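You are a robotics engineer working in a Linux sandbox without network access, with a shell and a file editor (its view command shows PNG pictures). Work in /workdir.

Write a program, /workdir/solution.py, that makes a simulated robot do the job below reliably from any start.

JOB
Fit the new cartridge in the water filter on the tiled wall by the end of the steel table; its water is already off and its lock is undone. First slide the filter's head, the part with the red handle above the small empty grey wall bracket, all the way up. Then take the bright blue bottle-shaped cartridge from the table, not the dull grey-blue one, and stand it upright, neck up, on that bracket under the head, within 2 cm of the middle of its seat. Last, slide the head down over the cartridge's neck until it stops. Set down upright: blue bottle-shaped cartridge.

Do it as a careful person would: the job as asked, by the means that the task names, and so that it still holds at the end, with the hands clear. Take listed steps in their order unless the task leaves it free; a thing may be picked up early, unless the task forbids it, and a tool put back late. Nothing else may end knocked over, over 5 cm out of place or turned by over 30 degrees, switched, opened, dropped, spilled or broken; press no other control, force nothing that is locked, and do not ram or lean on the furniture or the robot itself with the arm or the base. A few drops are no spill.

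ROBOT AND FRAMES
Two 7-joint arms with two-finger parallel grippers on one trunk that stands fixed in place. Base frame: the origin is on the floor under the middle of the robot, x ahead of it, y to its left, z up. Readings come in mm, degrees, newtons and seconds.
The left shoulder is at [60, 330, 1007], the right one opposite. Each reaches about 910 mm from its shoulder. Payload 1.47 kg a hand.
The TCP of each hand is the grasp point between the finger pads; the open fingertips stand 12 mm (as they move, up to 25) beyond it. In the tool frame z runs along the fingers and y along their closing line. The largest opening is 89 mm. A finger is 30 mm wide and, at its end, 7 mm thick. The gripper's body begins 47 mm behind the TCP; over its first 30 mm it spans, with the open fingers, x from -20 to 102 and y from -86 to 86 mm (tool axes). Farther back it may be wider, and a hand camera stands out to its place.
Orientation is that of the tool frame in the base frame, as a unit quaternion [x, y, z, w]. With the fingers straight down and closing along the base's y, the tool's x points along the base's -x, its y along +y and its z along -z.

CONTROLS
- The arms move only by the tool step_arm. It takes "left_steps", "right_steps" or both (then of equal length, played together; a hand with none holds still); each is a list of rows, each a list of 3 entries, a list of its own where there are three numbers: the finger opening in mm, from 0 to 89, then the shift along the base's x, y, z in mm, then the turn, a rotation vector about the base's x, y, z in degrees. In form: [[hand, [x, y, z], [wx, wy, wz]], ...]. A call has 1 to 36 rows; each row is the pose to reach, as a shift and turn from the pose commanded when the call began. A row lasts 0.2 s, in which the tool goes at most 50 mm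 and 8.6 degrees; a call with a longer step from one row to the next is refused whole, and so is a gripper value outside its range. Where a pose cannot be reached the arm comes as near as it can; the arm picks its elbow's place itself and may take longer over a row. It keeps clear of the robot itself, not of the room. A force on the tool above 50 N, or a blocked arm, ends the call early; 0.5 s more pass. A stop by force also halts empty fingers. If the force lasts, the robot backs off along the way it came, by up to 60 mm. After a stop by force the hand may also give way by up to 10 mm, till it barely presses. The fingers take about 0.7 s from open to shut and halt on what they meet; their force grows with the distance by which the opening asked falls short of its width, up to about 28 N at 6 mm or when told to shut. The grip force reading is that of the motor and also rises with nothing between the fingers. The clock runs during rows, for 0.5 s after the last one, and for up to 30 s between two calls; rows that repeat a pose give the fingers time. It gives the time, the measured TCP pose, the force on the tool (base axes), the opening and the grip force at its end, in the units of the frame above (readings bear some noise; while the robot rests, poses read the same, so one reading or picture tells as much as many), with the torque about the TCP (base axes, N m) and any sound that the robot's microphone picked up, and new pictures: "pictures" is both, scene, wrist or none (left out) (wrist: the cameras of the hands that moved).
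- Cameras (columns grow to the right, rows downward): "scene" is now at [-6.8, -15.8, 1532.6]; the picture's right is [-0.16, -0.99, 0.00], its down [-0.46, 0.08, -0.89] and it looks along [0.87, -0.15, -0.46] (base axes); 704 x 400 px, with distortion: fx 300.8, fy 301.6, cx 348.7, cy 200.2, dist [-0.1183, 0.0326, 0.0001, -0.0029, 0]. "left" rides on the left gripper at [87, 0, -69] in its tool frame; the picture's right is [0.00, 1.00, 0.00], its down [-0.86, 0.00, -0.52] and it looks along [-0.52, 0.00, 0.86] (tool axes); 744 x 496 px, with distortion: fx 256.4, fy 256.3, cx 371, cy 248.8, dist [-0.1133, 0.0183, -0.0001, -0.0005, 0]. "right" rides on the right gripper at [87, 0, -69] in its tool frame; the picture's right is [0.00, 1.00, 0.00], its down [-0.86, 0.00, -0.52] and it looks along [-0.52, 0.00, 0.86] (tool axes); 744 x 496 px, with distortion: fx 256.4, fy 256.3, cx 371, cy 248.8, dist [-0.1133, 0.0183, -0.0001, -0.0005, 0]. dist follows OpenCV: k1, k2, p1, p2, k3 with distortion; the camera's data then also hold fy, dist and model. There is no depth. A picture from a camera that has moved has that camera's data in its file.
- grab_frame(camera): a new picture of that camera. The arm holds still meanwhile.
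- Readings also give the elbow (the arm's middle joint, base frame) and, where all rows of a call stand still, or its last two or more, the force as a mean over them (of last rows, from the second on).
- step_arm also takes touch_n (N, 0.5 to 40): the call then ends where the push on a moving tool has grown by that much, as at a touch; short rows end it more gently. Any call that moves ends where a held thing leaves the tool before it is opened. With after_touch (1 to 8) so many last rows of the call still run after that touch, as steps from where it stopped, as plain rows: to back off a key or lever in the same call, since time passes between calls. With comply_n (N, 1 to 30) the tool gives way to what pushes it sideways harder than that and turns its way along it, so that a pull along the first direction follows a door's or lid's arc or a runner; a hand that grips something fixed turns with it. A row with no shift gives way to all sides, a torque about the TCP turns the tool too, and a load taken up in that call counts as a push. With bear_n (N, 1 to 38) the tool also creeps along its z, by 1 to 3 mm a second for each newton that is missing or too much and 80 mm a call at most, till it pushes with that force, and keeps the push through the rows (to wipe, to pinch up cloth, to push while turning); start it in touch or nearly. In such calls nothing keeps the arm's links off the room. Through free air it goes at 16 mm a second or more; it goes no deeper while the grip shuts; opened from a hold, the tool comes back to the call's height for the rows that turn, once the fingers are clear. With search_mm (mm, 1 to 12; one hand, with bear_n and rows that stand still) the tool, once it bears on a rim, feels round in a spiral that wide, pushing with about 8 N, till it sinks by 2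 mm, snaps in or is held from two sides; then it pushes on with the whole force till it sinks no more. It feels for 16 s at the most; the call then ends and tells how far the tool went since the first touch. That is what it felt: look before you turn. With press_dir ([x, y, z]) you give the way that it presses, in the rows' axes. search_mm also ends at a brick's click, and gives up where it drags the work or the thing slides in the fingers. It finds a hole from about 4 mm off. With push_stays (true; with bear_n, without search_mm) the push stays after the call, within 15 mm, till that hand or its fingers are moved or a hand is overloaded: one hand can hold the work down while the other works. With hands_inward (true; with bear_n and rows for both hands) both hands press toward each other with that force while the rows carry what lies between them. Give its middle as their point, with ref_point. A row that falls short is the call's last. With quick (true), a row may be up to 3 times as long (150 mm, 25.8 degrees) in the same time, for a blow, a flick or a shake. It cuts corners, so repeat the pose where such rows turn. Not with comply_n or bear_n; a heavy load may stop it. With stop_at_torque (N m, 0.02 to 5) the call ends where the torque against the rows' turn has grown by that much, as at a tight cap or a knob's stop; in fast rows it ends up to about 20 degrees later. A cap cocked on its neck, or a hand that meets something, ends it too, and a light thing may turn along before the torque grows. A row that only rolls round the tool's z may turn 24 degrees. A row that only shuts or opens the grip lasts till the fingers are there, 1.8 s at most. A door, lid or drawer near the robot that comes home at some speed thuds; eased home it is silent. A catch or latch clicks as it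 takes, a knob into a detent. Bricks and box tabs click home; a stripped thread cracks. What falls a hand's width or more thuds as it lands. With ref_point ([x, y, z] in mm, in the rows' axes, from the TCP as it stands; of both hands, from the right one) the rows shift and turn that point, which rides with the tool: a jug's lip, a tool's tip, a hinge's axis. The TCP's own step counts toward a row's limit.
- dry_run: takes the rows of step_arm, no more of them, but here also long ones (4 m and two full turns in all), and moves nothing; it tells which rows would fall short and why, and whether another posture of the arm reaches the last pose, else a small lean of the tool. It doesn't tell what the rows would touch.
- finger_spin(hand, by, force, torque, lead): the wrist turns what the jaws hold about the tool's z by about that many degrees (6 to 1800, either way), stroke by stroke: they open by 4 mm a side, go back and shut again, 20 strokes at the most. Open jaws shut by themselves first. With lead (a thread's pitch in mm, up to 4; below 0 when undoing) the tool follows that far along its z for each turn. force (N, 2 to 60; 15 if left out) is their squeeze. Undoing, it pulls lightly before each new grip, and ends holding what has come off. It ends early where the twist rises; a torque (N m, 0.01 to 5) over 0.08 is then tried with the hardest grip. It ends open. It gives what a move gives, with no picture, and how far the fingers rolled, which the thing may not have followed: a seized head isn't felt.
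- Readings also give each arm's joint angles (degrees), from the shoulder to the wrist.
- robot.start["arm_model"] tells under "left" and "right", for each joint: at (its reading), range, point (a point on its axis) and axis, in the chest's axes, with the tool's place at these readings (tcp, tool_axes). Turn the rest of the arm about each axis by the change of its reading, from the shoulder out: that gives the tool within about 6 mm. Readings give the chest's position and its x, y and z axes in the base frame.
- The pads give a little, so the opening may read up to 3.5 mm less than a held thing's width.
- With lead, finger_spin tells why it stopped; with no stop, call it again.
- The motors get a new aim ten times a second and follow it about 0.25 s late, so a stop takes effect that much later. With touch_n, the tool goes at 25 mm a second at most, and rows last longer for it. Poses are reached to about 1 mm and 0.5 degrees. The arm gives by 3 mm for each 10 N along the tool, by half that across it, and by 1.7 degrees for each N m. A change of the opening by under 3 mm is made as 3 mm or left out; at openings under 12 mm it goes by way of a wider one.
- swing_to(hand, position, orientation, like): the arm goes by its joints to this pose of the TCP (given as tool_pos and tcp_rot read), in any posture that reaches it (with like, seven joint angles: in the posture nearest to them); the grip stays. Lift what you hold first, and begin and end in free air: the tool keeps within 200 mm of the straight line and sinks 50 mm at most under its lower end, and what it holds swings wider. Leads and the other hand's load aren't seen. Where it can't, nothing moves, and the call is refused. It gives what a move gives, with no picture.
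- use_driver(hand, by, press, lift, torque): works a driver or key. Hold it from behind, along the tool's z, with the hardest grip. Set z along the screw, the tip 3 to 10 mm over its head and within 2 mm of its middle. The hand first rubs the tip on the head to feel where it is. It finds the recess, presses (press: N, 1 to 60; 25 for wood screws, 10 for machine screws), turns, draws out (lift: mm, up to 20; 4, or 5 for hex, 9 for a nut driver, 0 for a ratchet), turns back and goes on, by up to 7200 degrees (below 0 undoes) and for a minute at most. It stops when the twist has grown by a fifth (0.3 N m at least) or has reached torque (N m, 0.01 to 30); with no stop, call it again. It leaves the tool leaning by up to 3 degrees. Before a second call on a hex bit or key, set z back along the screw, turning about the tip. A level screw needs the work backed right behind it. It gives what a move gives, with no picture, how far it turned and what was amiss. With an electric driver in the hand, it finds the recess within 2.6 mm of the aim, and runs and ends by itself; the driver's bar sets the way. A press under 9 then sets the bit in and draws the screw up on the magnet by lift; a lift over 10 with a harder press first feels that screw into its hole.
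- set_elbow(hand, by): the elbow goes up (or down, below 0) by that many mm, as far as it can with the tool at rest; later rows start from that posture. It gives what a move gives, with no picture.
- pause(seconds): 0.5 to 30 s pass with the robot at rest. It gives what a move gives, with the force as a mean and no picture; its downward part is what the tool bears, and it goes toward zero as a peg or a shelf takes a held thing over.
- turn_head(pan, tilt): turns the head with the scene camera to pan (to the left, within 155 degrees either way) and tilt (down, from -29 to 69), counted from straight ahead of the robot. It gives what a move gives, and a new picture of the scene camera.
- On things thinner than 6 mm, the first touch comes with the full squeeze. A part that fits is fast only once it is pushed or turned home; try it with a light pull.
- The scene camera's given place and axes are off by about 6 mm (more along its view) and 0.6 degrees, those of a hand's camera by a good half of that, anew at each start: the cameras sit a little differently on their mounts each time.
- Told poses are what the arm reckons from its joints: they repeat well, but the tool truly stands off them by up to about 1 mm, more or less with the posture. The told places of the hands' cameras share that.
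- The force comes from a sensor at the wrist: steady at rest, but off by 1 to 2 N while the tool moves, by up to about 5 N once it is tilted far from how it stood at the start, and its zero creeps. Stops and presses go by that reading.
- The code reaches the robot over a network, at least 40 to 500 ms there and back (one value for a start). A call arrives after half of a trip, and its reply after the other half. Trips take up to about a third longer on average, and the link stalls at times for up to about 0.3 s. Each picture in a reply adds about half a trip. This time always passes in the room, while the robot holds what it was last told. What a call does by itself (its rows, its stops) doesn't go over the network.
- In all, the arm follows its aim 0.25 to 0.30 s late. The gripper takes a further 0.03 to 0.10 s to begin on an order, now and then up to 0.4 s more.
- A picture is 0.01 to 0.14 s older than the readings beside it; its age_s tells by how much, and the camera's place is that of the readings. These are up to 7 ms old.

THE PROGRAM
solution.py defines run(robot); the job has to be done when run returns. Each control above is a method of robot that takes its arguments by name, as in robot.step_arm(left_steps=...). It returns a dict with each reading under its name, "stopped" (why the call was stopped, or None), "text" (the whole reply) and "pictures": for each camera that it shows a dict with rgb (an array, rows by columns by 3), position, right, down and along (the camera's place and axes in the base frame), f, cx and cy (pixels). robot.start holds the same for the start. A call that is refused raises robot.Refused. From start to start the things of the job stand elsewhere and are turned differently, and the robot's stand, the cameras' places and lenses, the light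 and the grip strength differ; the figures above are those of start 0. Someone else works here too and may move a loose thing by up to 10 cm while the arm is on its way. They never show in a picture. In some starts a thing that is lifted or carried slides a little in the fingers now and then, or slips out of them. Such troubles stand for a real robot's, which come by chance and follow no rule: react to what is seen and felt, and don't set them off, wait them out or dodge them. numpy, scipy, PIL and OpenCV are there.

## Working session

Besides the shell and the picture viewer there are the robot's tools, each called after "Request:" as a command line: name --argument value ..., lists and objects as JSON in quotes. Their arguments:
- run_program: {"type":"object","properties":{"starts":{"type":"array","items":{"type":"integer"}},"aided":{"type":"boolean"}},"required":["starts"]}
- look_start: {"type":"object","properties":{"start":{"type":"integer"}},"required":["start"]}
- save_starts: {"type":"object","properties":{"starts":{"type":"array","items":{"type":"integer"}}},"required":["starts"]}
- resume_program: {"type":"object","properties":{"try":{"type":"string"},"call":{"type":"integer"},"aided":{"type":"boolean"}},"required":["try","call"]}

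Start 0 reads:
clock: 0.0
left_tool_pos: [294.6, 126.4, 1360.3]
left_tcp_rot: [0.0, 1.0, 0.0, -0.001]
left_force: [0.0, 0.0, 0.0]
left_moment: [0.0, 0.0, 0.0]
left_grip_width: 88.8
left_grip_force: 0.1
left_joint angles: [32.8, 4.2, 9.7, 36.0, -1.0, 140.0, -138.4]
left_elbow: [117.0, 283.0, 1294.8]
right_tool_pos: [292.2, -130.4, 1360.6]
right_tcp_rot: [0.001, 1.0, 0.001, -0.001]
right_force: [0.0, 0.0, 0.0]
right_moment: [0.0, 0.0, 0.0]
right_grip_width: 88.8
right_grip_force: 0.1
right_joint angles: [31.2, 2.4, 10.3, 38.4, -0.5, 139.1, -138.8]
right_elbow: [110.0, -289.0, 1298.2]
chest position: [0.2, -0.0, 1007.1]
chest axes: [[1.0, 0.0, 0.0], [0.0, 1.0, 0.0], [0.0, 0.0, 1.0]]
head pan, tilt: [-9.4, 27.7]
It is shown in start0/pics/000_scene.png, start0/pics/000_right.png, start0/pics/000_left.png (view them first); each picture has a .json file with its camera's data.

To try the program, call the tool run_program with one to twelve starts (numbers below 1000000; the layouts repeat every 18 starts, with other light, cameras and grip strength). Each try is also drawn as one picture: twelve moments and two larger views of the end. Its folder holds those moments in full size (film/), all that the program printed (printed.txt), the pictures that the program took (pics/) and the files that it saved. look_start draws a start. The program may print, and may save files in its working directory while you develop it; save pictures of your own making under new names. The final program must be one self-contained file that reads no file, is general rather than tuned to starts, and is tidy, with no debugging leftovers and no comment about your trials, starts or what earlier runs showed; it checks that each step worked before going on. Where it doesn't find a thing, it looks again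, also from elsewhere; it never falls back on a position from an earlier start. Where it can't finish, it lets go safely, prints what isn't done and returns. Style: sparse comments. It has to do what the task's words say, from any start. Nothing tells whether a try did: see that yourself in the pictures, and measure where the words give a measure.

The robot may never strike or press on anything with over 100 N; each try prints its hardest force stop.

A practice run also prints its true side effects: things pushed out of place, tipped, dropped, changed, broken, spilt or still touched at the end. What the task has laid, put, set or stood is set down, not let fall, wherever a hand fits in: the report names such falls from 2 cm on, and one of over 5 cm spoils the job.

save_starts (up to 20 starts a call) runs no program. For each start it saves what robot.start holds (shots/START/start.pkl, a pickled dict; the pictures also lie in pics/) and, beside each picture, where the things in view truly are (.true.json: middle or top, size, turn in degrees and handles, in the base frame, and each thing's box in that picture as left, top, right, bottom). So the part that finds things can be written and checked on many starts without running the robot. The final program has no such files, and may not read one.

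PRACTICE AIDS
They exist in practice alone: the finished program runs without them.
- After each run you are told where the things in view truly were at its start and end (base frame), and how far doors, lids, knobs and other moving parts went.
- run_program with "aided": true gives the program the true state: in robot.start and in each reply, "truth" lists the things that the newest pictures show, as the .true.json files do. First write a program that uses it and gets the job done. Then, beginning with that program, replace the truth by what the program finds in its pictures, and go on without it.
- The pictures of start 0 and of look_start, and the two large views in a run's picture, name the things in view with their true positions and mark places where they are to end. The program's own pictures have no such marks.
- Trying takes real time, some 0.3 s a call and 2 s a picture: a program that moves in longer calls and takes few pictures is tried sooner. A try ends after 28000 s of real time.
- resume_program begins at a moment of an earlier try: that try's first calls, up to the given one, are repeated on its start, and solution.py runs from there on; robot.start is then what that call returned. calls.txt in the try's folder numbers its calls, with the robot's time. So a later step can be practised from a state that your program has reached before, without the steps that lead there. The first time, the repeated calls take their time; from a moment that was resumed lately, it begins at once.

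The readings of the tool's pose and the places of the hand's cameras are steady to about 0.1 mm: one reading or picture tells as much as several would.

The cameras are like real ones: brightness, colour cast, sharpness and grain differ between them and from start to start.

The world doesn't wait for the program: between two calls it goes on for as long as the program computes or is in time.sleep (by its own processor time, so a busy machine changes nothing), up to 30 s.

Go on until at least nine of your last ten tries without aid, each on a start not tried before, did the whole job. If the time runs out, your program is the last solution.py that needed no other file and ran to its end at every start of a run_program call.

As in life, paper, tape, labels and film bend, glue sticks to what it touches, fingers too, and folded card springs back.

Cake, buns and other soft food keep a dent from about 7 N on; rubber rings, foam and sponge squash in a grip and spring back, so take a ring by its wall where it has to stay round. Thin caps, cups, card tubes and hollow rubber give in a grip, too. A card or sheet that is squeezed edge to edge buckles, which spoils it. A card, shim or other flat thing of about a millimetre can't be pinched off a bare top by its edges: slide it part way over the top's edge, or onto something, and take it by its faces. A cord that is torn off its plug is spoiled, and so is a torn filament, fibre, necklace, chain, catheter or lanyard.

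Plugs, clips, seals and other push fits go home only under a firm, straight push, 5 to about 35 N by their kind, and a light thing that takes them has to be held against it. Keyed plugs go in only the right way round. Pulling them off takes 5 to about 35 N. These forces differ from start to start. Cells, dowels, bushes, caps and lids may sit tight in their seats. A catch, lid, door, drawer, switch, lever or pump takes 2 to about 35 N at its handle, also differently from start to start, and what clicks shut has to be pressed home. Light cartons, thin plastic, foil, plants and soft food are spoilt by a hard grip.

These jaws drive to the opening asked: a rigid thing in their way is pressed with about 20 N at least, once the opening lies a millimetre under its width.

```bash
cd /workdir; ls -laR . | head -50; cat start0/pics/*.json; nproc; python3 -c "import cv2, scipy, numpy; print(cv2.__version__, scipy.__version__, numpy.__version__)"
```

```text
.:
total 16
drwxr-xr-x  4 agent agent 4096 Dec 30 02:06 .
drwxr-xr-x 22 root  root  4096 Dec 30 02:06 ..
drwxr-xr-x  2 agent agent 4096 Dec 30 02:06 pics
drwxr-xr-x  3 agent agent 4096 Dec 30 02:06 start0

./pics:
total 8
drwxr-xr-x 2 agent agent 4096 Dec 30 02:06 .
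drwxr-xr-x 4 agent agent 4096 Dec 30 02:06 ..

./start0:
total 12
drwxr-xr-x 3 agent agent 4096 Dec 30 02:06 .
drwxr-xr-x 4 agent agent 4096 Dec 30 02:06 ..
drwxr-xr-x 2 agent agent 4096 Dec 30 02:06 pics

./start0/pics:
total 1448
drwxr-xr-x 2 agent agent   4096 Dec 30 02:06 .
drwxr-xr-x 3 agent agent   4096 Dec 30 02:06 ..
-rw-r--r-- 1 agent agent    273 Jan  1  1970 000_left.json
-rw-r--r-- 1 agent agent 521123 Jan  1  1970 000_left.png
-rw-r--r-- 1 agent agent    274 Jan  1  1970 000_right.json
-rw-r--r-- 1 agent agent 590609 Jan  1  1970 000_right.png
-rw-r--r-- 1 agent agent    274 Jan  1  1970 000_scene.json
-rw-r--r-- 1 agent agent 340903 Jan  1  1970 000_scene.png
{"position": [208.0, 126.5, 1429.5], "right": [0.003, 1.0, 0.0005], "down": [0.8566, -0.0028, 0.5161], "along": [0.5161, -0.0011, -0.8566], "f": 256.4, "cx": 371.0, "cy": 248.8, "fy": 256.3, "dist": [-0.1133, 0.0183, -0.0001, -0.0005, 0], "model": "radial", "age_s": 0.017}{"position": [204.7, -130.7, 1429.8], "right": [0.0032, 1.0, 0.0021], "down": [0.8562, -0.0038, 0.5167], "along": [0.5167, 0.0001, -0.8562], "f": 256.4, "cx": 371.0, "cy": 248.8, "fy": 256.3, "dist": [-0.1133, 0.0183, -0.0001, -0.0005, 0], "model": "radial", "age_s": 0.027}{"position": [-6.8, -15.8, 1532.6], "right": [-0.1642, -0.9864, 0.0], "down": [-0.458, 0.0762, -0.8857], "along": [0.8737, -0.1454, -0.4643], "f": 300.8, "cx": 348.7, "cy": 200.2, "fy": 301.6, "dist": [-0.1183, 0.0326, 0.0001, -0.0029, 0], "model": "radial", "age_s": 0.028}2
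4.12.0 1.16.1 2.3.5
```

View /workdir/start0/pics/000_scene.png

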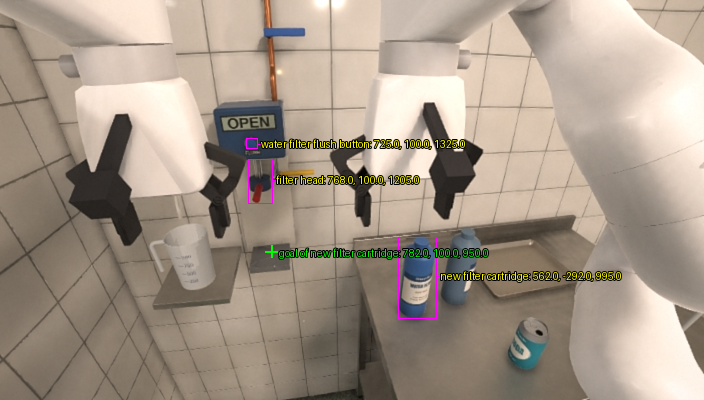

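View /workdir/start0/pics/000_right.png

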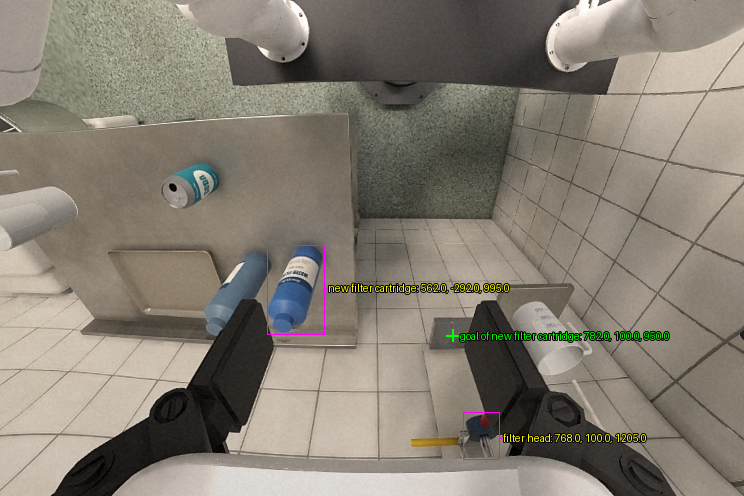

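View /workdir/start0/pics/000_left.png

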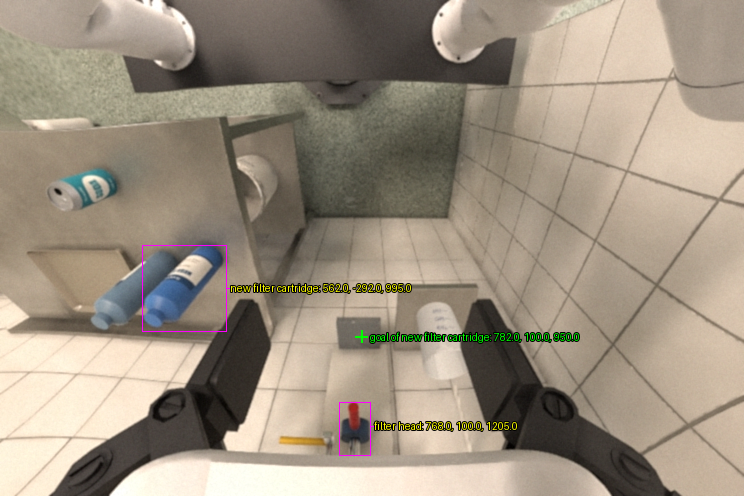

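Request:
save_starts --starts '[0,1,2,3,4,5,6,7,8,9,10,11,12,13,14,15,16,17]'

```text
shots/0: start.pkl, pics/000_scene.true.json, pics/000_right.true.json, pics/000_left.true.json
shots/1: start.pkl, pics/000_scene.true.json, pics/000_right.true.json, pics/000_left.true.json
shots/2: start.pkl, pics/000_scene.true.json, pics/000_right.true.json, pics/000_left.true.json
shots/3: start.pkl, pics/000_scene.true.json, pics/000_right.true.json, pics/000_left.true.json
shots/4: start.pkl, pics/000_scene.true.json, pics/000_right.true.json, pics/000_left.true.json
shots/5: start.pkl, pics/000_scene.true.json, pics/000_right.true.json, pics/000_left.true.json
shots/6: start.pkl, pics/000_scene.true.json, pics/000_right.true.json, pics/000_left.true.json
shots/7: start.pkl, pics/000_scene.true.json, pics/000_right.true.json, pics/000_left.true.json
shots/8: start.pkl, pics/000_scene.true.json, pics/000_right.true.json, pics/000_left.true.json
shots/9: start.pkl, pics/000_scene.true.json, pics/000_right.true.json, pics/000_left.true.json
shots/10: start.pkl, pics/000_scene.true.json, pics/000_right.true.json, pics/000_left.true.json
shots/11: start.pkl, pics/000_scene.true.json, pics/000_right.true.json, pics/000_left.true.json
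shots/12: start.pkl, pics/000_scene.true.json, pics/000_right.true.json, pics/000_left.true.json
shots/13: start.pkl, pics/000_scene.true.json, pics/000_right.true.json, pics/000_left.true.json
shots/14: start.pkl, pics/000_scene.true.json, pics/000_right.true.json, pics/000_left.true.json
shots/15: start.pkl, pics/000_scene.true.json, pics/000_right.true.json, pics/000_left.true.json
shots/16: start.pkl, pics/000_scene.true.json, pics/000_right.true.json, pics/000_left.true.json
shots/17: start.pkl, pics/000_scene.true.json, pics/000_right.true.json, pics/000_left.true.json
```

Request:
look_start --start 1

```text
clock: 0.0
left_tool_pos: [152.5, 608.3, 1360.9]
left_tcp_rot: [0.0, 1.0, 0.0, 0.0]
left_force: [0.0, 0.0, 0.0]
left_moment: [0.0, 0.0, 0.0]
left_grip_width: 88.9
left_grip_force: 0.1
left_joint angles: [-69.6, -1.2, -1.9, 43.0, 0.0, 138.2, 108.4]
left_elbow: [75.0, 374.1, 1300.7]
right_tool_pos: [326.8, -329.9, 1229.2]
right_tcp_rot: [-0.001, 1.0, -0.001, -0.001]
right_force: [0.0, 0.0, 0.0]
right_moment: [0.0, 0.0, 0.0]
right_grip_width: 88.9
right_grip_force: 0.2
right_joint angles: [65.1, -41.8, -29.8, 98.9, -22.0, 117.3, -148.5]
right_elbow: [15.9, -486.9, 1255.9]
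chest position: [-0.1, 0.1, 1007.2]
chest axes: [[1.0, 0.0, 0.0], [0.0, 1.0, 0.0], [0.0, 0.0, 1.0]]
head pan, tilt: [10.8, 28.7]
pictures: runs/002_start1/pics/000_scene.png, runs/002_start1/pics/000_right.png, runs/002_start1/pics/000_left.png
```

```bash
cd /workdir; ls shots/0 shots/0/pics; for c in scene left right; do cat shots/0/pics/000_$c.true.json; echo; done; python3 -c "
import pickle
s=pickle.load(open('shots/0/start.pkl','rb'))
for k,v in s.items():
    if k=='pictures':
        for c,p in v.items(): print(c,{a:(b if a!='rgb' else b.shape) for a,b in p.items()})
    else: print(repr(k),repr(v))
"
```

```text
shots/0:
pics
start.pkl

shots/0/pics:
000_left.json
000_left.png
000_left.true.json
000_right.json
000_right.png
000_right.true.json
000_scene.json
000_scene.png
000_scene.true.json
{"time_s": 0.0, "things": [{"name": "filter head", "centre": [768.0, 100.0, 1205.0], "handles": [[710.0, 100.0, 1197.0]], "moves": "slides", "axis": [0.0, 0.0, 1.0], "now": -0.0, "shut_open": [0.0, 60.0], "box": [248, 159, 272, 203]}, {"name": "new filter cartridge", "centre": [562.0, -292.0, 995.0], "size": [76.0, 76.0, 230.0], "yaw": -84.0, "tilt": 0, "foot_top_z": [880.0, 1110.0], "box": [398, 237, 436, 318]}, {"name": "water filter seat", "top": [782.0, 100.0, 950.0], "size": [90.0, 90.0], "yaw": -90.0}, {"name": "water filter flush button", "centre": [725.0, 100.0, 1325.0], "handles": [[721.0, 100.0, 1325.0]], "moves": "slides", "axis": [1.0, 0.0, 0.0], "now": -0.0, "shut_open": [0.0, 4.0], "box": [246, 138, 257, 148]}]}
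{"time_s": 0.0, "things": [{"name": "filter head", "centre": [768.0, 100.0, 1205.0], "handles": [[710.0, 100.0, 1197.0]], "moves": "slides", "axis": [0.0, 0.0, 1.0], "now": -0.0, "shut_open": [0.0, 60.0], "box": [339, 402, 370, 455]}, {"name": "new filter cartridge", "centre": [562.0, -292.0, 995.0], "size": [76.0, 76.0, 230.0], "yaw": -84.0, "tilt": 0, "foot_top_z": [880.0, 1110.0], "box": [142, 245, 226, 331]}, {"name": "water filter seat", "top": [782.0, 100.0, 950.0], "size": [90.0, 90.0], "yaw": -90.0}, {"name": "water filter flush button", "centre": [725.0, 100.0, 1325.0], "handles": [[721.0, 100.0, 1325.0]], "moves": "slides", "axis": [1.0, 0.0, 0.0], "now": -0.0, "shut_open": [0.0, 4.0]}]}
{"time_s": 0.0, "things": [{"name": "filter head", "centre": [768.0, 100.0, 1205.0], "handles": [[710.0, 100.0, 1197.0]], "moves": "slides", "axis": [0.0, 0.0, 1.0], "now": -0.0, "shut_open": [0.0, 60.0], "box": [463, 412, 499, 459]}, {"name": "new filter cartridge", "centre": [562.0, -292.0, 995.0], "size": [76.0, 76.0, 230.0], "yaw": -84.0, "tilt": 0, "foot_top_z": [880.0, 1110.0], "box": [267, 245, 324, 334]}, {"name": "water filter seat", "top": [782.0, 100.0, 950.0], "size": [90.0, 90.0], "yaw": -90.0}, {"name": "water filter flush button", "centre": [725.0, 100.0, 1325.0], "handles": [[721.0, 100.0, 1325.0]], "moves": "slides", "axis": [1.0, 0.0, 0.0], "now": -0.0, "shut_open": [0.0, 4.0]}]}
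'stopped' None
'text' 'clock: 0.0\nleft_tool_pos: [294.6, 126.4, 1360.3]\nleft_tcp_rot: [0.0, 1.0, 0.0, -0.001]\nleft_force: [0.0, 0.0, 0.0]\nleft_moment: [0.0, 0.0, 0.0]\nleft_grip_width: 88.8\nleft_grip_force: 0.1\nleft_joint angles: [32.8, 4.2, 9.7, 36.0, -1.0, 140.0, -138.4]\nleft_elbow: [117.0, 283.0, 1294.8]\nright_tool_pos: [292.2, -130.4, 1360.6]\nright_tcp_rot: [0.001, 1.0, 0.001, -0.001]\nright_force: [0.0, 0.0, 0.0]\nright_moment: [0.0, 0.0, 0.0]\nright_grip_width: 88.8\nright_grip_force: 0.1\nright_joint angles: [31.2, 2.4, 10.3, 38.4, -0.5, 139.1, -138.8]\nright_elbow: [110.0, -289.0, 1298.2]\nchest position: [0.2, -0.0, 1007.1]\nchest axes: [[1.0, 0.0, 0.0], [0.0, 1.0, 0.0], [0.0, 0.0, 1.0]]\nhead pan, tilt: [-9.4, 27.7]'
'clock' 0.0
'left_tool_pos' [294.6, 126.4, 1360.3]
'left_tcp_rot' [0.0, 1.0, 0.0, -0.001]
'left_force' [0.0, 0.0, 0.0]
'left_moment' [0.0, 0.0, 0.0]
'left_grip_width' 88.8
'left_grip_force' 0.1
'left_joint angles' [32.8, 4.2, 9.7, 36.0, -1.0, 140.0, -138.4]
'left_elbow' [117.0, 283.0, 1294.8]
'right_tool_pos' [292.2, -130.4, 1360.6]
'right_tcp_rot' [0.001, 1.0, 0.001, -0.001]
'right_force' [0.0, 0.0, 0.0]
'right_moment' [0.0, 0.0, 0.0]
'right_grip_width' 88.8
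'right_grip_force' 0.1
'right_joint angles' [31.2, 2.4, 10.3, 38.4, -0.5, 139.1, -138.8]
'right_elbow' [110.0, -289.0, 1298.2]
'chest position' [0.2, -0.0, 1007.1]
'chest axes' [[1.0, 0.0, 0.0], [0.0, 1.0, 0.0], [0.0, 0.0, 1.0]]
'head pan, tilt' [-9.4, 27.7]
scene {'position': array([  -6.8,  -15.8, 1532.6]), 'right': array([-0.1642, -0.9864,  0.    ]), 'down': array([-0.458 ,  0.0762, -0.8857]), 'along': array([ 0.8737, -0.1454, -0.4643]), 'f': 300.8, 'cx': 348.7, 'cy': 200.2, 'fy': 301.6, 'dist': array([-1.183e-01,  3.260e-02,  1.000e-04, -2.900e-03,  0.000e+00]), 'model': 'radial', 'age_s': 0.028, 'rgb': (400, 704, 3)}
right {'position': array([ 204.7, -130.7, 1429.8]), 'right': array([0.0032, 1.    , 0.0021]), 'down': array([ 0.8562, -0.0038,  0.5167]), 'along': array([ 5.167e-01,  1.000e-04, -8.562e-01]), 'f': 256.4, 'cx': 371.0, 'cy': 248.8, 'fy': 256.3, 'dist': array([-1.133e-01,  1.830e-02, -1.000e-04, -5.000e-04,  0.000e+00]), 'model': 'radial', 'age_s': 0.027, 'rgb': (496, 744, 3)}
left {'position': array([ 208. ,  126.5, 1429.5]), 'right': array([3.e-03, 1.e+00, 5.e-04]), 'down': array([ 0.8566, -0.0028,  0.5161]), 'along': array([ 0.5161, -0.0011, -0.8566]), 'f': 256.4, 'cx': 371.0, 'cy': 248.8, 'fy': 256.3, 'dist': array([-1.133e-01,  1.830e-02, -1.000e-04, -5.000e-04,  0.000e+00]), 'model': 'radial', 'age_s': 0.017, 'rgb': (496, 744, 3)}
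'arm_model' {'left': {'at': [32.82, 4.18, 9.66, 35.97, -1.01, 139.97, -138.37], 'range': [[-175.0, 175.0], [-116.0, 118.0], [-175.0, 175.0], [-3.0, 181.0], [-175.0, 175.0], [-95.0, 178.0], [-175.0, 175.0]], 'point': [[60.0, 330.0, 0.0], [60.0, 330.0, 0.0], [78.0, 318.4, 292.2], [116.6, 283.0, 288.4], [238.2, 177.0, 600.3], [238.2, 177.0, 600.3], [294.8, 126.5, 503.2]], 'axis': [[0.0, 0.0, -1.0], [0.5419, 0.8404, 0.0], [-0.0613, 0.0395, -0.9973], [0.6749, 0.7378, -0.0122], [-0.4816, 0.4278, -0.7649], [0.6649, 0.7469, -0.0009], [0.0015, -0.0002, 1.0]], 'slides': [False, False, False, False, False, False, False], 'tcp': [294.6, 126.5, 353.5], 'tool_axes': [[-1.0, 0.0009, 0.0015], [0.0009, 1.0, 0.0001], [-0.0015, 0.0002, -1.0]]}, 'right': {'at': [31.21, 2.44, 10.29, 38.41, -0.49, 139.15, -138.8], 'range': [[-175.0, 175.0], [-116.0, 118.0], [-175.0, 175.0], [-3.0, 181.0], [-175.0, 175.0], [-95.0, 178.0], [-175.0, 175.0]], 'point': [[60.0, -330.0, 0.0], [60.0, -330.0, 0.0], [70.7, -323.5, 292.7], [110.0, -288.8, 290.5], [235.3, -181.1, 600.4], [235.3, -181.1, 600.4], [292.5, -130.9, 503.4]], 'axis': [[0.0, 0.0, 1.0], [-0.5182, 0.8553, 0.0], [0.0365, 0.0221, 0.9991], [-0.6625, 0.749, 0.0076], [0.4934, 0.4288, 0.7568], [-0.6576, 0.7533, 0.002], [-0.0009, 0.0019, -1.0]], 'slides': [False, False, False, False, False, False, False], 'tcp': [292.3, -130.6, 353.6], 'tool_axes': [[-1.0, 0.0013, 0.0009], [0.0013, 1.0, 0.0019], [-0.0009, 0.0019, -1.0]]}}
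```

View /workdir/runs/002_start1/pics/000_scene.png

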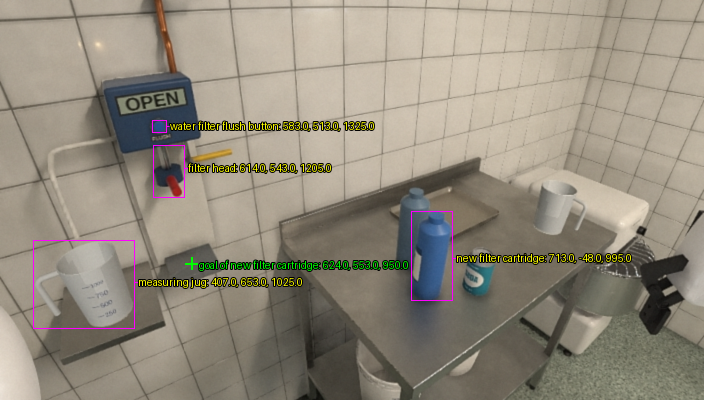

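```bash
cd /workdir; cat > tab.py <<'E'
import pickle,json,numpy as np,cv2,sys
for i in range(18):
    s=pickle.load(open(f'shots/{i}/start.pkl','rb'))
    th={}
    seen={}
    for c in ['scene','left','right']:
        for t in json.load(open(f'shots/{i}/pics/000_{c}.true.json'))['things']:
            th[t['name']]=t
            if 'box' in t: seen.setdefault(t['name'],[]).append(c[0])
    print(i,'L',s['left_tool_pos'],'R',s['right_tool_pos'],s['head pan, tilt'],s['chest position'])
    print('     ',s['left_joint angles'],s['right_joint angles'])
    for n,t in th.items():
        print('    ',n,{k:v for k,v in t.items() if k not in('name','box','moves')},seen.get(n))
for k in range(3):
    ims=[cv2.imread(f'shots/{i}/pics/000_scene.png') for i in range(6*k,6*k+6)]
    for j,im in enumerate(ims): cv2.putText(im,str(6*k+j),(5,25),0,0.9,(0,0,255),2)
    cv2.imwrite(f'pics/scenes{k}.png',np.vstack([np.hstack(ims[j:j+2]) for j in (0,2,4)]))
E
python3 tab.py
```

```text
0 L [294.6, 126.4, 1360.3] R [292.2, -130.4, 1360.6] [-9.4, 27.7] [0.2, -0.0, 1007.1]
      [32.8, 4.2, 9.7, 36.0, -1.0, 140.0, -138.4] [31.2, 2.4, 10.3, 38.4, -0.5, 139.1, -138.8]
     filter head {'centre': [768.0, 100.0, 1205.0], 'handles': [[710.0, 100.0, 1197.0]], 'axis': [0.0, 0.0, 1.0], 'now': -0.0, 'shut_open': [0.0, 60.0]} ['s', 'l', 'r']
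     new filter cartridge {'centre': [562.0, -292.0, 995.0], 'size': [76.0, 76.0, 230.0], 'yaw': -84.0, 'tilt': 0, 'foot_top_z': [880.0, 1110.0]} ['s', 'l', 'r']
     water filter seat {'top': [782.0, 100.0, 950.0], 'size': [90.0, 90.0], 'yaw': -90.0} None
     water filter flush button {'centre': [725.0, 100.0, 1325.0], 'handles': [[721.0, 100.0, 1325.0]], 'axis': [1.0, 0.0, 0.0], 'now': -0.0, 'shut_open': [0.0, 4.0]} ['s']
1 L [152.5, 608.3, 1360.9] R [326.8, -329.9, 1229.2] [10.8, 28.7] [-0.1, 0.1, 1007.2]
      [-69.6, -1.2, -1.9, 43.0, 0.0, 138.2, 108.4] [65.1, -41.8, -29.8, 98.9, -22.0, 117.3, -148.5]
     filter head {'centre': [614.0, 543.0, 1205.0], 'handles': [[573.0, 502.0, 1197.0]], 'axis': [0.0, 0.0, 1.0], 'now': -0.0, 'shut_open': [0.0, 60.0]} ['s', 'l']
     new filter cartridge {'centre': [713.0, -48.0, 995.0], 'size': [76.0, 76.0, 230.0], 'yaw': 146.0, 'tilt': 0, 'foot_top_z': [880.0, 1110.0]} ['s', 'l']
     water filter seat {'top': [624.0, 553.0, 950.0], 'size': [90.0, 90.0], 'yaw': -45.0} None
     measuring jug {'centre': [407.0, 653.0, 1025.0], 'size': [158.0, 108.0, 150.0], 'yaw': -45.0, 'tilt': 0, 'foot_top_z': [950.0, 1100.0]} ['s', 'l']
     water filter flush button {'centre': [583.0, 513.0, 1325.0], 'handles': [[581.0, 510.0, 1325.0]], 'axis': [0.71, 0.71, 0.0], 'now': -0.0, 'shut_open': [0.0, 4.0]} ['s']
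2 L [152.3, 608.7, 1360.9] R [327.3, -329.2, 1228.9] [24.7, 29.9] [-0.1, 0.2, 1007.1]
      [-63.0, -1.1, -8.3, 42.9, -0.2, 138.2, 108.6] [65.2, -41.7, -29.8, 98.9, -21.9, 117.2, -148.4]
     filter head {'centre': [614.0, 614.0, 1205.0], 'handles': [[573.0, 573.0, 1197.0]], 'axis': [0.0, 0.0, 1.0], 'now': -0.0, 'shut_open': [0.0, 60.0]} ['s', 'l']
     new filter cartridge {'centre': [633.0, 105.0, 995.0], 'size': [76.0, 76.0, 230.0], 'yaw': -127.0, 'tilt': 0, 'foot_top_z': [880.0, 1110.0]} ['s', 'l', 'r']
     water filter seat {'top': [624.0, 624.0, 950.0], 'size': [90.0, 90.0], 'yaw': -45.0} None
     water filter flush button {'centre': [583.0, 583.0, 1325.0], 'handles': [[581.0, 581.0, 1325.0]], 'axis': [0.71, 0.71, 0.0], 'now': -0.0, 'shut_open': [0.0, 4.0]} ['s']
     measuring jug {'centre': [407.0, 724.0, 1025.0], 'size': [158.0, 108.0, 150.0], 'yaw': -45.0, 'tilt': 0, 'foot_top_z': [950.0, 1100.0]} ['s', 'l']
3 L [299.0, 114.3, 1360.7] R [287.7, -142.3, 1360.8] [-9.7, 38.9] [-0.0, 0.1, 1007.0]
      [42.0, 10.9, 0.2, 25.1, 0.0, 143.8, -138.0] [37.6, -1.0, 1.8, 43.0, 0.1, 137.9, -140.4]
     filter head {'centre': [868.0, 50.0, 1205.0], 'handles': [[810.0, 50.0, 1197.0]], 'axis': [0.0, 0.0, 1.0], 'now': -0.0, 'shut_open': [0.0, 60.0]} ['s', 'l', 'r']
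     new filter cartridge {'centre': [531.0, -405.0, 917.0], 'size': [76.0, 76.0, 230.0], 'yaw': 43.0, 'tilt': 90, 'foot_top_z': [864.0, 971.0]} ['s', 'l', 'r']
     water filter seat {'top': [882.0, 50.0, 950.0], 'size': [90.0, 90.0], 'yaw': -90.0} None
4 L [153.3, 608.8, 1361.2] R [327.1, -330.2, 1229.5] [16.6, 34.0] [-0.0, -0.0, 1007.1]
      [-63.1, -1.1, -8.1, 42.9, -0.2, 138.1, 108.4] [65.1, -41.8, -29.8, 98.8, -21.9, 117.2, -148.4]
     filter head {'centre': [579.0, 649.0, 1205.0], 'handles': [[537.0, 608.0, 1197.0]], 'axis': [0.0, 0.0, 1.0], 'now': -0.0, 'shut_open': [0.0, 60.0]} ['s', 'l']
     new filter cartridge {'centre': [587.0, 59.0, 995.0], 'size': [76.0, 76.0, 230.0], 'yaw': -148.0, 'tilt': 0, 'foot_top_z': [880.0, 1110.0]} ['s', 'l', 'r']
     water filter seat {'top': [588.0, 659.0, 950.0], 'size': [90.0, 90.0], 'yaw': -45.0} None
     water filter flush button {'centre': [548.0, 619.0, 1325.0], 'handles': [[545.0, 616.0, 1325.0]], 'axis': [0.71, 0.71, 0.0], 'now': -0.0, 'shut_open': [0.0, 4.0]} ['s']
     measuring jug {'centre': [372.0, 759.0, 1025.0], 'size': [158.0, 108.0, 150.0], 'yaw': -45.0, 'tilt': 0, 'foot_top_z': [950.0, 1100.0]} ['s', 'l']
5 L [152.8, 607.8, 1360.9] R [326.9, -330.3, 1229.4] [21.9, 32.6] [0.1, 0.0, 1007.0]
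      [-69.6, -1.4, -1.9, 43.3, 0.0, 138.0, 108.5] [65.2, -41.9, -29.8, 98.9, -21.9, 117.2, -148.5]
     filter head {'centre': [685.0, 614.0, 1205.0], 'handles': [[643.0, 573.0, 1197.0]], 'axis': [0.0, 0.0, 1.0], 'now': -0.0, 'shut_open': [0.0, 60.0]} ['s', 'l']
     new filter cartridge {'centre': [635.0, -48.0, 995.0], 'size': [76.0, 76.0, 230.0], 'yaw': -148.0, 'tilt': 0, 'foot_top_z': [880.0, 1110.0]} ['s', 'l', 'r']
     water filter seat {'top': [694.0, 624.0, 950.0], 'size': [90.0, 90.0], 'yaw': -45.0} None
6 L [326.5, 330.0, 1229.7] R [292.6, -130.9, 1360.6] [-20.7, 40.7] [-0.2, 0.1, 1007.0]
      [-55.6, -38.6, 27.0, 99.3, 18.1, 115.1, 153.9] [41.1, 2.5, -0.6, 38.3, 0.0, 139.2, -139.4]
     filter head {'centre': [818.0, 50.0, 1205.0], 'handles': [[760.0, 50.0, 1197.0]], 'axis': [0.0, 0.0, 1.0], 'now': -0.0, 'shut_open': [0.0, 60.0]} ['s', 'r']
     new filter cartridge {'centre': [595.0, -385.0, 995.0], 'size': [76.0, 76.0, 230.0], 'yaw': 77.0, 'tilt': 0, 'foot_top_z': [880.0, 1110.0]} ['s', 'l', 'r']
     water filter seat {'top': [832.0, 50.0, 950.0], 'size': [90.0, 90.0], 'yaw': -90.0} None
7 L [327.0, 329.8, 1229.3] R [273.5, -165.8, 1360.5] [-12.6, 30.1] [-0.0, 0.2, 1006.9]
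      [-59.3, -39.8, 28.2, 99.2, 19.6, 115.7, 151.9] [55.1, -7.3, -13.2, 50.1, -2.6, 137.1, -140.1]
     filter head {'centre': [718.0, 50.0, 1205.0], 'handles': [[660.0, 50.0, 1197.0]], 'axis': [0.0, 0.0, 1.0], 'now': -0.0, 'shut_open': [0.0, 60.0]} ['s', 'r']
     new filter cartridge {'centre': [472.0, -379.0, 995.0], 'size': [76.0, 76.0, 230.0], 'yaw': -1.0, 'tilt': 0, 'foot_top_z': [880.0, 1110.0]} ['s', 'l', 'r']
     water filter seat {'top': [732.0, 50.0, 950.0], 'size': [90.0, 90.0], 'yaw': -90.0} None
     measuring jug {'centre': [650.0, 274.0, 1025.0], 'size': [158.0, 108.0, 150.0], 'yaw': -90.0, 'tilt': 0, 'foot_top_z': [950.0, 1100.0]} ['s', 'l', 'r']
8 L [327.5, 330.0, 1228.9] R [300.0, -111.6, 1359.9] [-2.2, 43.0] [0.1, 0.2, 1006.9]
      [45.0, -35.6, -23.0, 99.8, -14.3, 113.1, -159.6] [40.2, 10.6, 3.7, 26.1, -1.1, 143.2, -137.1]
     filter head {'centre': [768.0, 100.0, 1205.0], 'handles': [[710.0, 100.0, 1197.0]], 'axis': [0.0, 0.0, 1.0], 'now': -0.0, 'shut_open': [0.0, 60.0]} ['s', 'r']
     new filter cartridge {'centre': [465.0, -325.0, 995.0], 'size': [76.0, 76.0, 230.0], 'yaw': 82.0, 'tilt': 0, 'foot_top_z': [880.0, 1110.0]} ['s', 'l', 'r']
     water filter seat {'top': [782.0, 100.0, 950.0], 'size': [90.0, 90.0], 'yaw': -90.0} None
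     measuring jug {'centre': [700.0, 324.0, 1025.0], 'size': [158.0, 108.0, 150.0], 'yaw': -90.0, 'tilt': 0, 'foot_top_z': [950.0, 1100.0]} ['s', 'l', 'r']
9 L [326.9, 330.0, 1229.0] R [264.4, -180.5, 1360.9] [-26.0, 28.8] [0.0, -0.1, 1007.0]
      [-55.6, -38.6, 27.0, 99.4, 18.2, 114.9, 153.9] [48.1, -10.4, -8.1, 53.4, -2.2, 136.9, -141.4]
     filter head {'centre': [868.0, 0.0, 1205.0], 'handles': [[810.0, 0.0, 1197.0]], 'axis': [0.0, 0.0, 1.0], 'now': -0.0, 'shut_open': [0.0, 60.0]} ['s', 'r']
     new filter cartridge {'centre': [457.0, -489.0, 995.0], 'size': [76.0, 76.0, 230.0], 'yaw': -1.0, 'tilt': 0, 'foot_top_z': [880.0, 1110.0]} ['s', 'l', 'r']
     water filter seat {'top': [882.0, 0.0, 950.0], 'size': [90.0, 90.0], 'yaw': -90.0} None
10 L [326.9, 330.0, 1229.2] R [272.2, -168.6, 1360.6] [-9.0, 39.4] [0.1, 0.1, 1007.0]
      [-43.4, -35.4, 22.3, 99.9, 13.8, 112.8, 160.5] [40.7, -7.6, -2.7, 50.6, -0.4, 137.0, -142.3]
     filter head {'centre': [868.0, 0.0, 1205.0], 'handles': [[810.0, 0.0, 1197.0]], 'axis': [0.0, 0.0, 1.0], 'now': -0.0, 'shut_open': [0.0, 60.0]} ['s']
     new filter cartridge {'centre': [438.0, -349.0, 995.0], 'size': [76.0, 76.0, 230.0], 'yaw': -89.0, 'tilt': 0, 'foot_top_z': [880.0, 1110.0]} ['s', 'l', 'r']
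     water filter seat {'top': [882.0, 0.0, 950.0], 'size': [90.0, 90.0], 'yaw': -90.0} None
11 L [174.5, 268.9, 1361.0] R [327.9, -330.5, 1229.5] [8.2, 24.8] [-0.1, -0.1, 1006.9]
      [55.2, -29.4, -7.6, 66.0, -6.2, 143.0, -136.3] [65.1, -41.8, -29.9, 98.8, -21.9, 117.1, -148.4]
     filter head {'centre': [649.0, 579.0, 1205.0], 'handles': [[608.0, 537.0, 1197.0]], 'axis': [0.0, 0.0, 1.0], 'now': -0.0, 'shut_open': [0.0, 60.0]} ['s']
     new filter cartridge {'centre': [635.0, 21.0, 995.0], 'size': [76.0, 76.0, 230.0], 'yaw': -128.0, 'tilt': 0, 'foot_top_z': [880.0, 1110.0]} ['s', 'l', 'r']
     water filter seat {'top': [659.0, 588.0, 950.0], 'size': [90.0, 90.0], 'yaw': -45.0} None
12 L [298.7, 115.5, 1361.0] R [296.7, -121.1, 1360.8] [0.8, 39.6] [0.1, -0.1, 1006.9]
      [35.5, 10.2, 10.6, 26.5, -3.0, 143.4, -136.5] [41.4, 6.2, 0.0, 32.8, 0.0, 141.0, -138.6]
     filter head {'centre': [818.0, 50.0, 1205.0], 'handles': [[760.0, 50.0, 1197.0]], 'axis': [0.0, 0.0, 1.0], 'now': -0.0, 'shut_open': [0.0, 60.0]} ['s', 'l', 'r']
     new filter cartridge {'centre': [505.0, -273.0, 995.0], 'size': [76.0, 76.0, 230.0], 'yaw': 6.0, 'tilt': 0, 'foot_top_z': [880.0, 1110.0]} ['s', 'l', 'r']
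     water filter seat {'top': [832.0, 50.0, 950.0], 'size': [90.0, 90.0], 'yaw': -90.0} None
13 L [152.6, 608.5, 1360.9] R [326.8, -330.2, 1229.3] [29.1, 29.5] [0.1, 0.1, 1006.9]
      [-71.7, -1.2, 0.0, 43.1, 0.0, 138.1, 108.4] [65.1, -41.8, -29.8, 98.9, -21.9, 117.2, -148.4]
     filter head {'centre': [649.0, 579.0, 1205.0], 'handles': [[608.0, 537.0, 1197.0]], 'axis': [0.0, 0.0, 1.0], 'now': -0.0, 'shut_open': [0.0, 60.0]} ['s', 'l']
     new filter cartridge {'centre': [658.0, 68.0, 995.0], 'size': [76.0, 76.0, 230.0], 'yaw': 133.0, 'tilt': 0, 'foot_top_z': [880.0, 1110.0]} ['s', 'l', 'r']
     water filter seat {'top': [659.0, 588.0, 950.0], 'size': [90.0, 90.0], 'yaw': -45.0} None
14 L [182.5, 262.6, 1361.1] R [326.8, -329.9, 1229.9] [27.7, 27.1] [-0.0, -0.1, 1006.9]
      [55.5, -28.3, -8.1, 65.6, -6.3, 142.2, -136.8] [65.2, -41.9, -29.8, 98.8, -21.9, 117.2, -148.4]
     new filter cartridge {'centre': [687.0, 27.0, 995.0], 'size': [76.0, 76.0, 230.0], 'yaw': -140.0, 'tilt': 0, 'foot_top_z': [880.0, 1110.0]} ['s', 'l', 'r']
15 L [326.8, 329.9, 1230.2] R [277.8, -160.3, 1360.7] [-16.6, 29.3] [-0.1, 0.1, 1007.0]
      [-43.3, -35.5, 22.0, 99.9, 13.9, 112.8, 160.6] [38.9, -5.5, -0.7, 48.4, -0.1, 137.1, -141.9]
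     filter head {'centre': [818.0, 0.0, 1205.0], 'handles': [[760.0, 0.0, 1197.0]], 'axis': [0.0, 0.0, 1.0], 'now': -0.0, 'shut_open': [0.0, 60.0]} ['s', 'r']
     new filter cartridge {'centre': [541.0, -379.0, 995.0], 'size': [76.0, 76.0, 230.0], 'yaw': -172.0, 'tilt': 0, 'foot_top_z': [880.0, 1110.0]} ['s', 'l', 'r']
     water filter seat {'top': [832.0, 0.0, 950.0], 'size': [90.0, 90.0], 'yaw': -90.0} None
16 L [152.5, 608.6, 1360.9] R [327.0, -329.9, 1229.6] [24.5, 32.2] [0.1, -0.0, 1007.1]
      [-66.4, -1.2, -5.0, 43.1, -0.2, 138.1, 108.5] [65.1, -41.8, -29.8, 98.8, -21.9, 117.2, -148.4]
     filter head {'centre': [649.0, 649.0, 1205.0], 'handles': [[608.0, 608.0, 1197.0]], 'axis': [0.0, 0.0, 1.0], 'now': -0.0, 'shut_open': [0.0, 60.0]} ['s', 'l']
     new filter cartridge {'centre': [771.0, 71.0, 995.0], 'size': [76.0, 76.0, 230.0], 'yaw': -131.0, 'tilt': 0, 'foot_top_z': [880.0, 1110.0]} ['s', 'l', 'r']
     water filter seat {'top': [659.0, 659.0, 950.0], 'size': [90.0, 90.0], 'yaw': -45.0} None
17 L [327.1, 330.2, 1229.6] R [279.1, -157.7, 1361.2] [-16.1, 19.7] [0.1, 0.2, 1007.0]
      [-59.3, -39.8, 28.2, 99.2, 19.6, 115.7, 151.9] [28.4, -5.1, 8.1, 47.7, 1.1, 137.1, -142.7]
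     filter head {'centre': [868.0, 50.0, 1205.0], 'handles': [[810.0, 50.0, 1197.0]], 'axis': [0.0, 0.0, 1.0], 'now': -0.0, 'shut_open': [0.0, 60.0]} ['s', 'r']
     new filter cartridge {'centre': [757.0, -301.0, 995.0], 'size': [76.0, 76.0, 230.0], 'yaw': -93.0, 'tilt': 0, 'foot_top_z': [880.0, 1110.0]} ['s', 'l', 'r']
     water filter seat {'top': [882.0, 50.0, 950.0], 'size': [90.0, 90.0], 'yaw': -90.0} None
```

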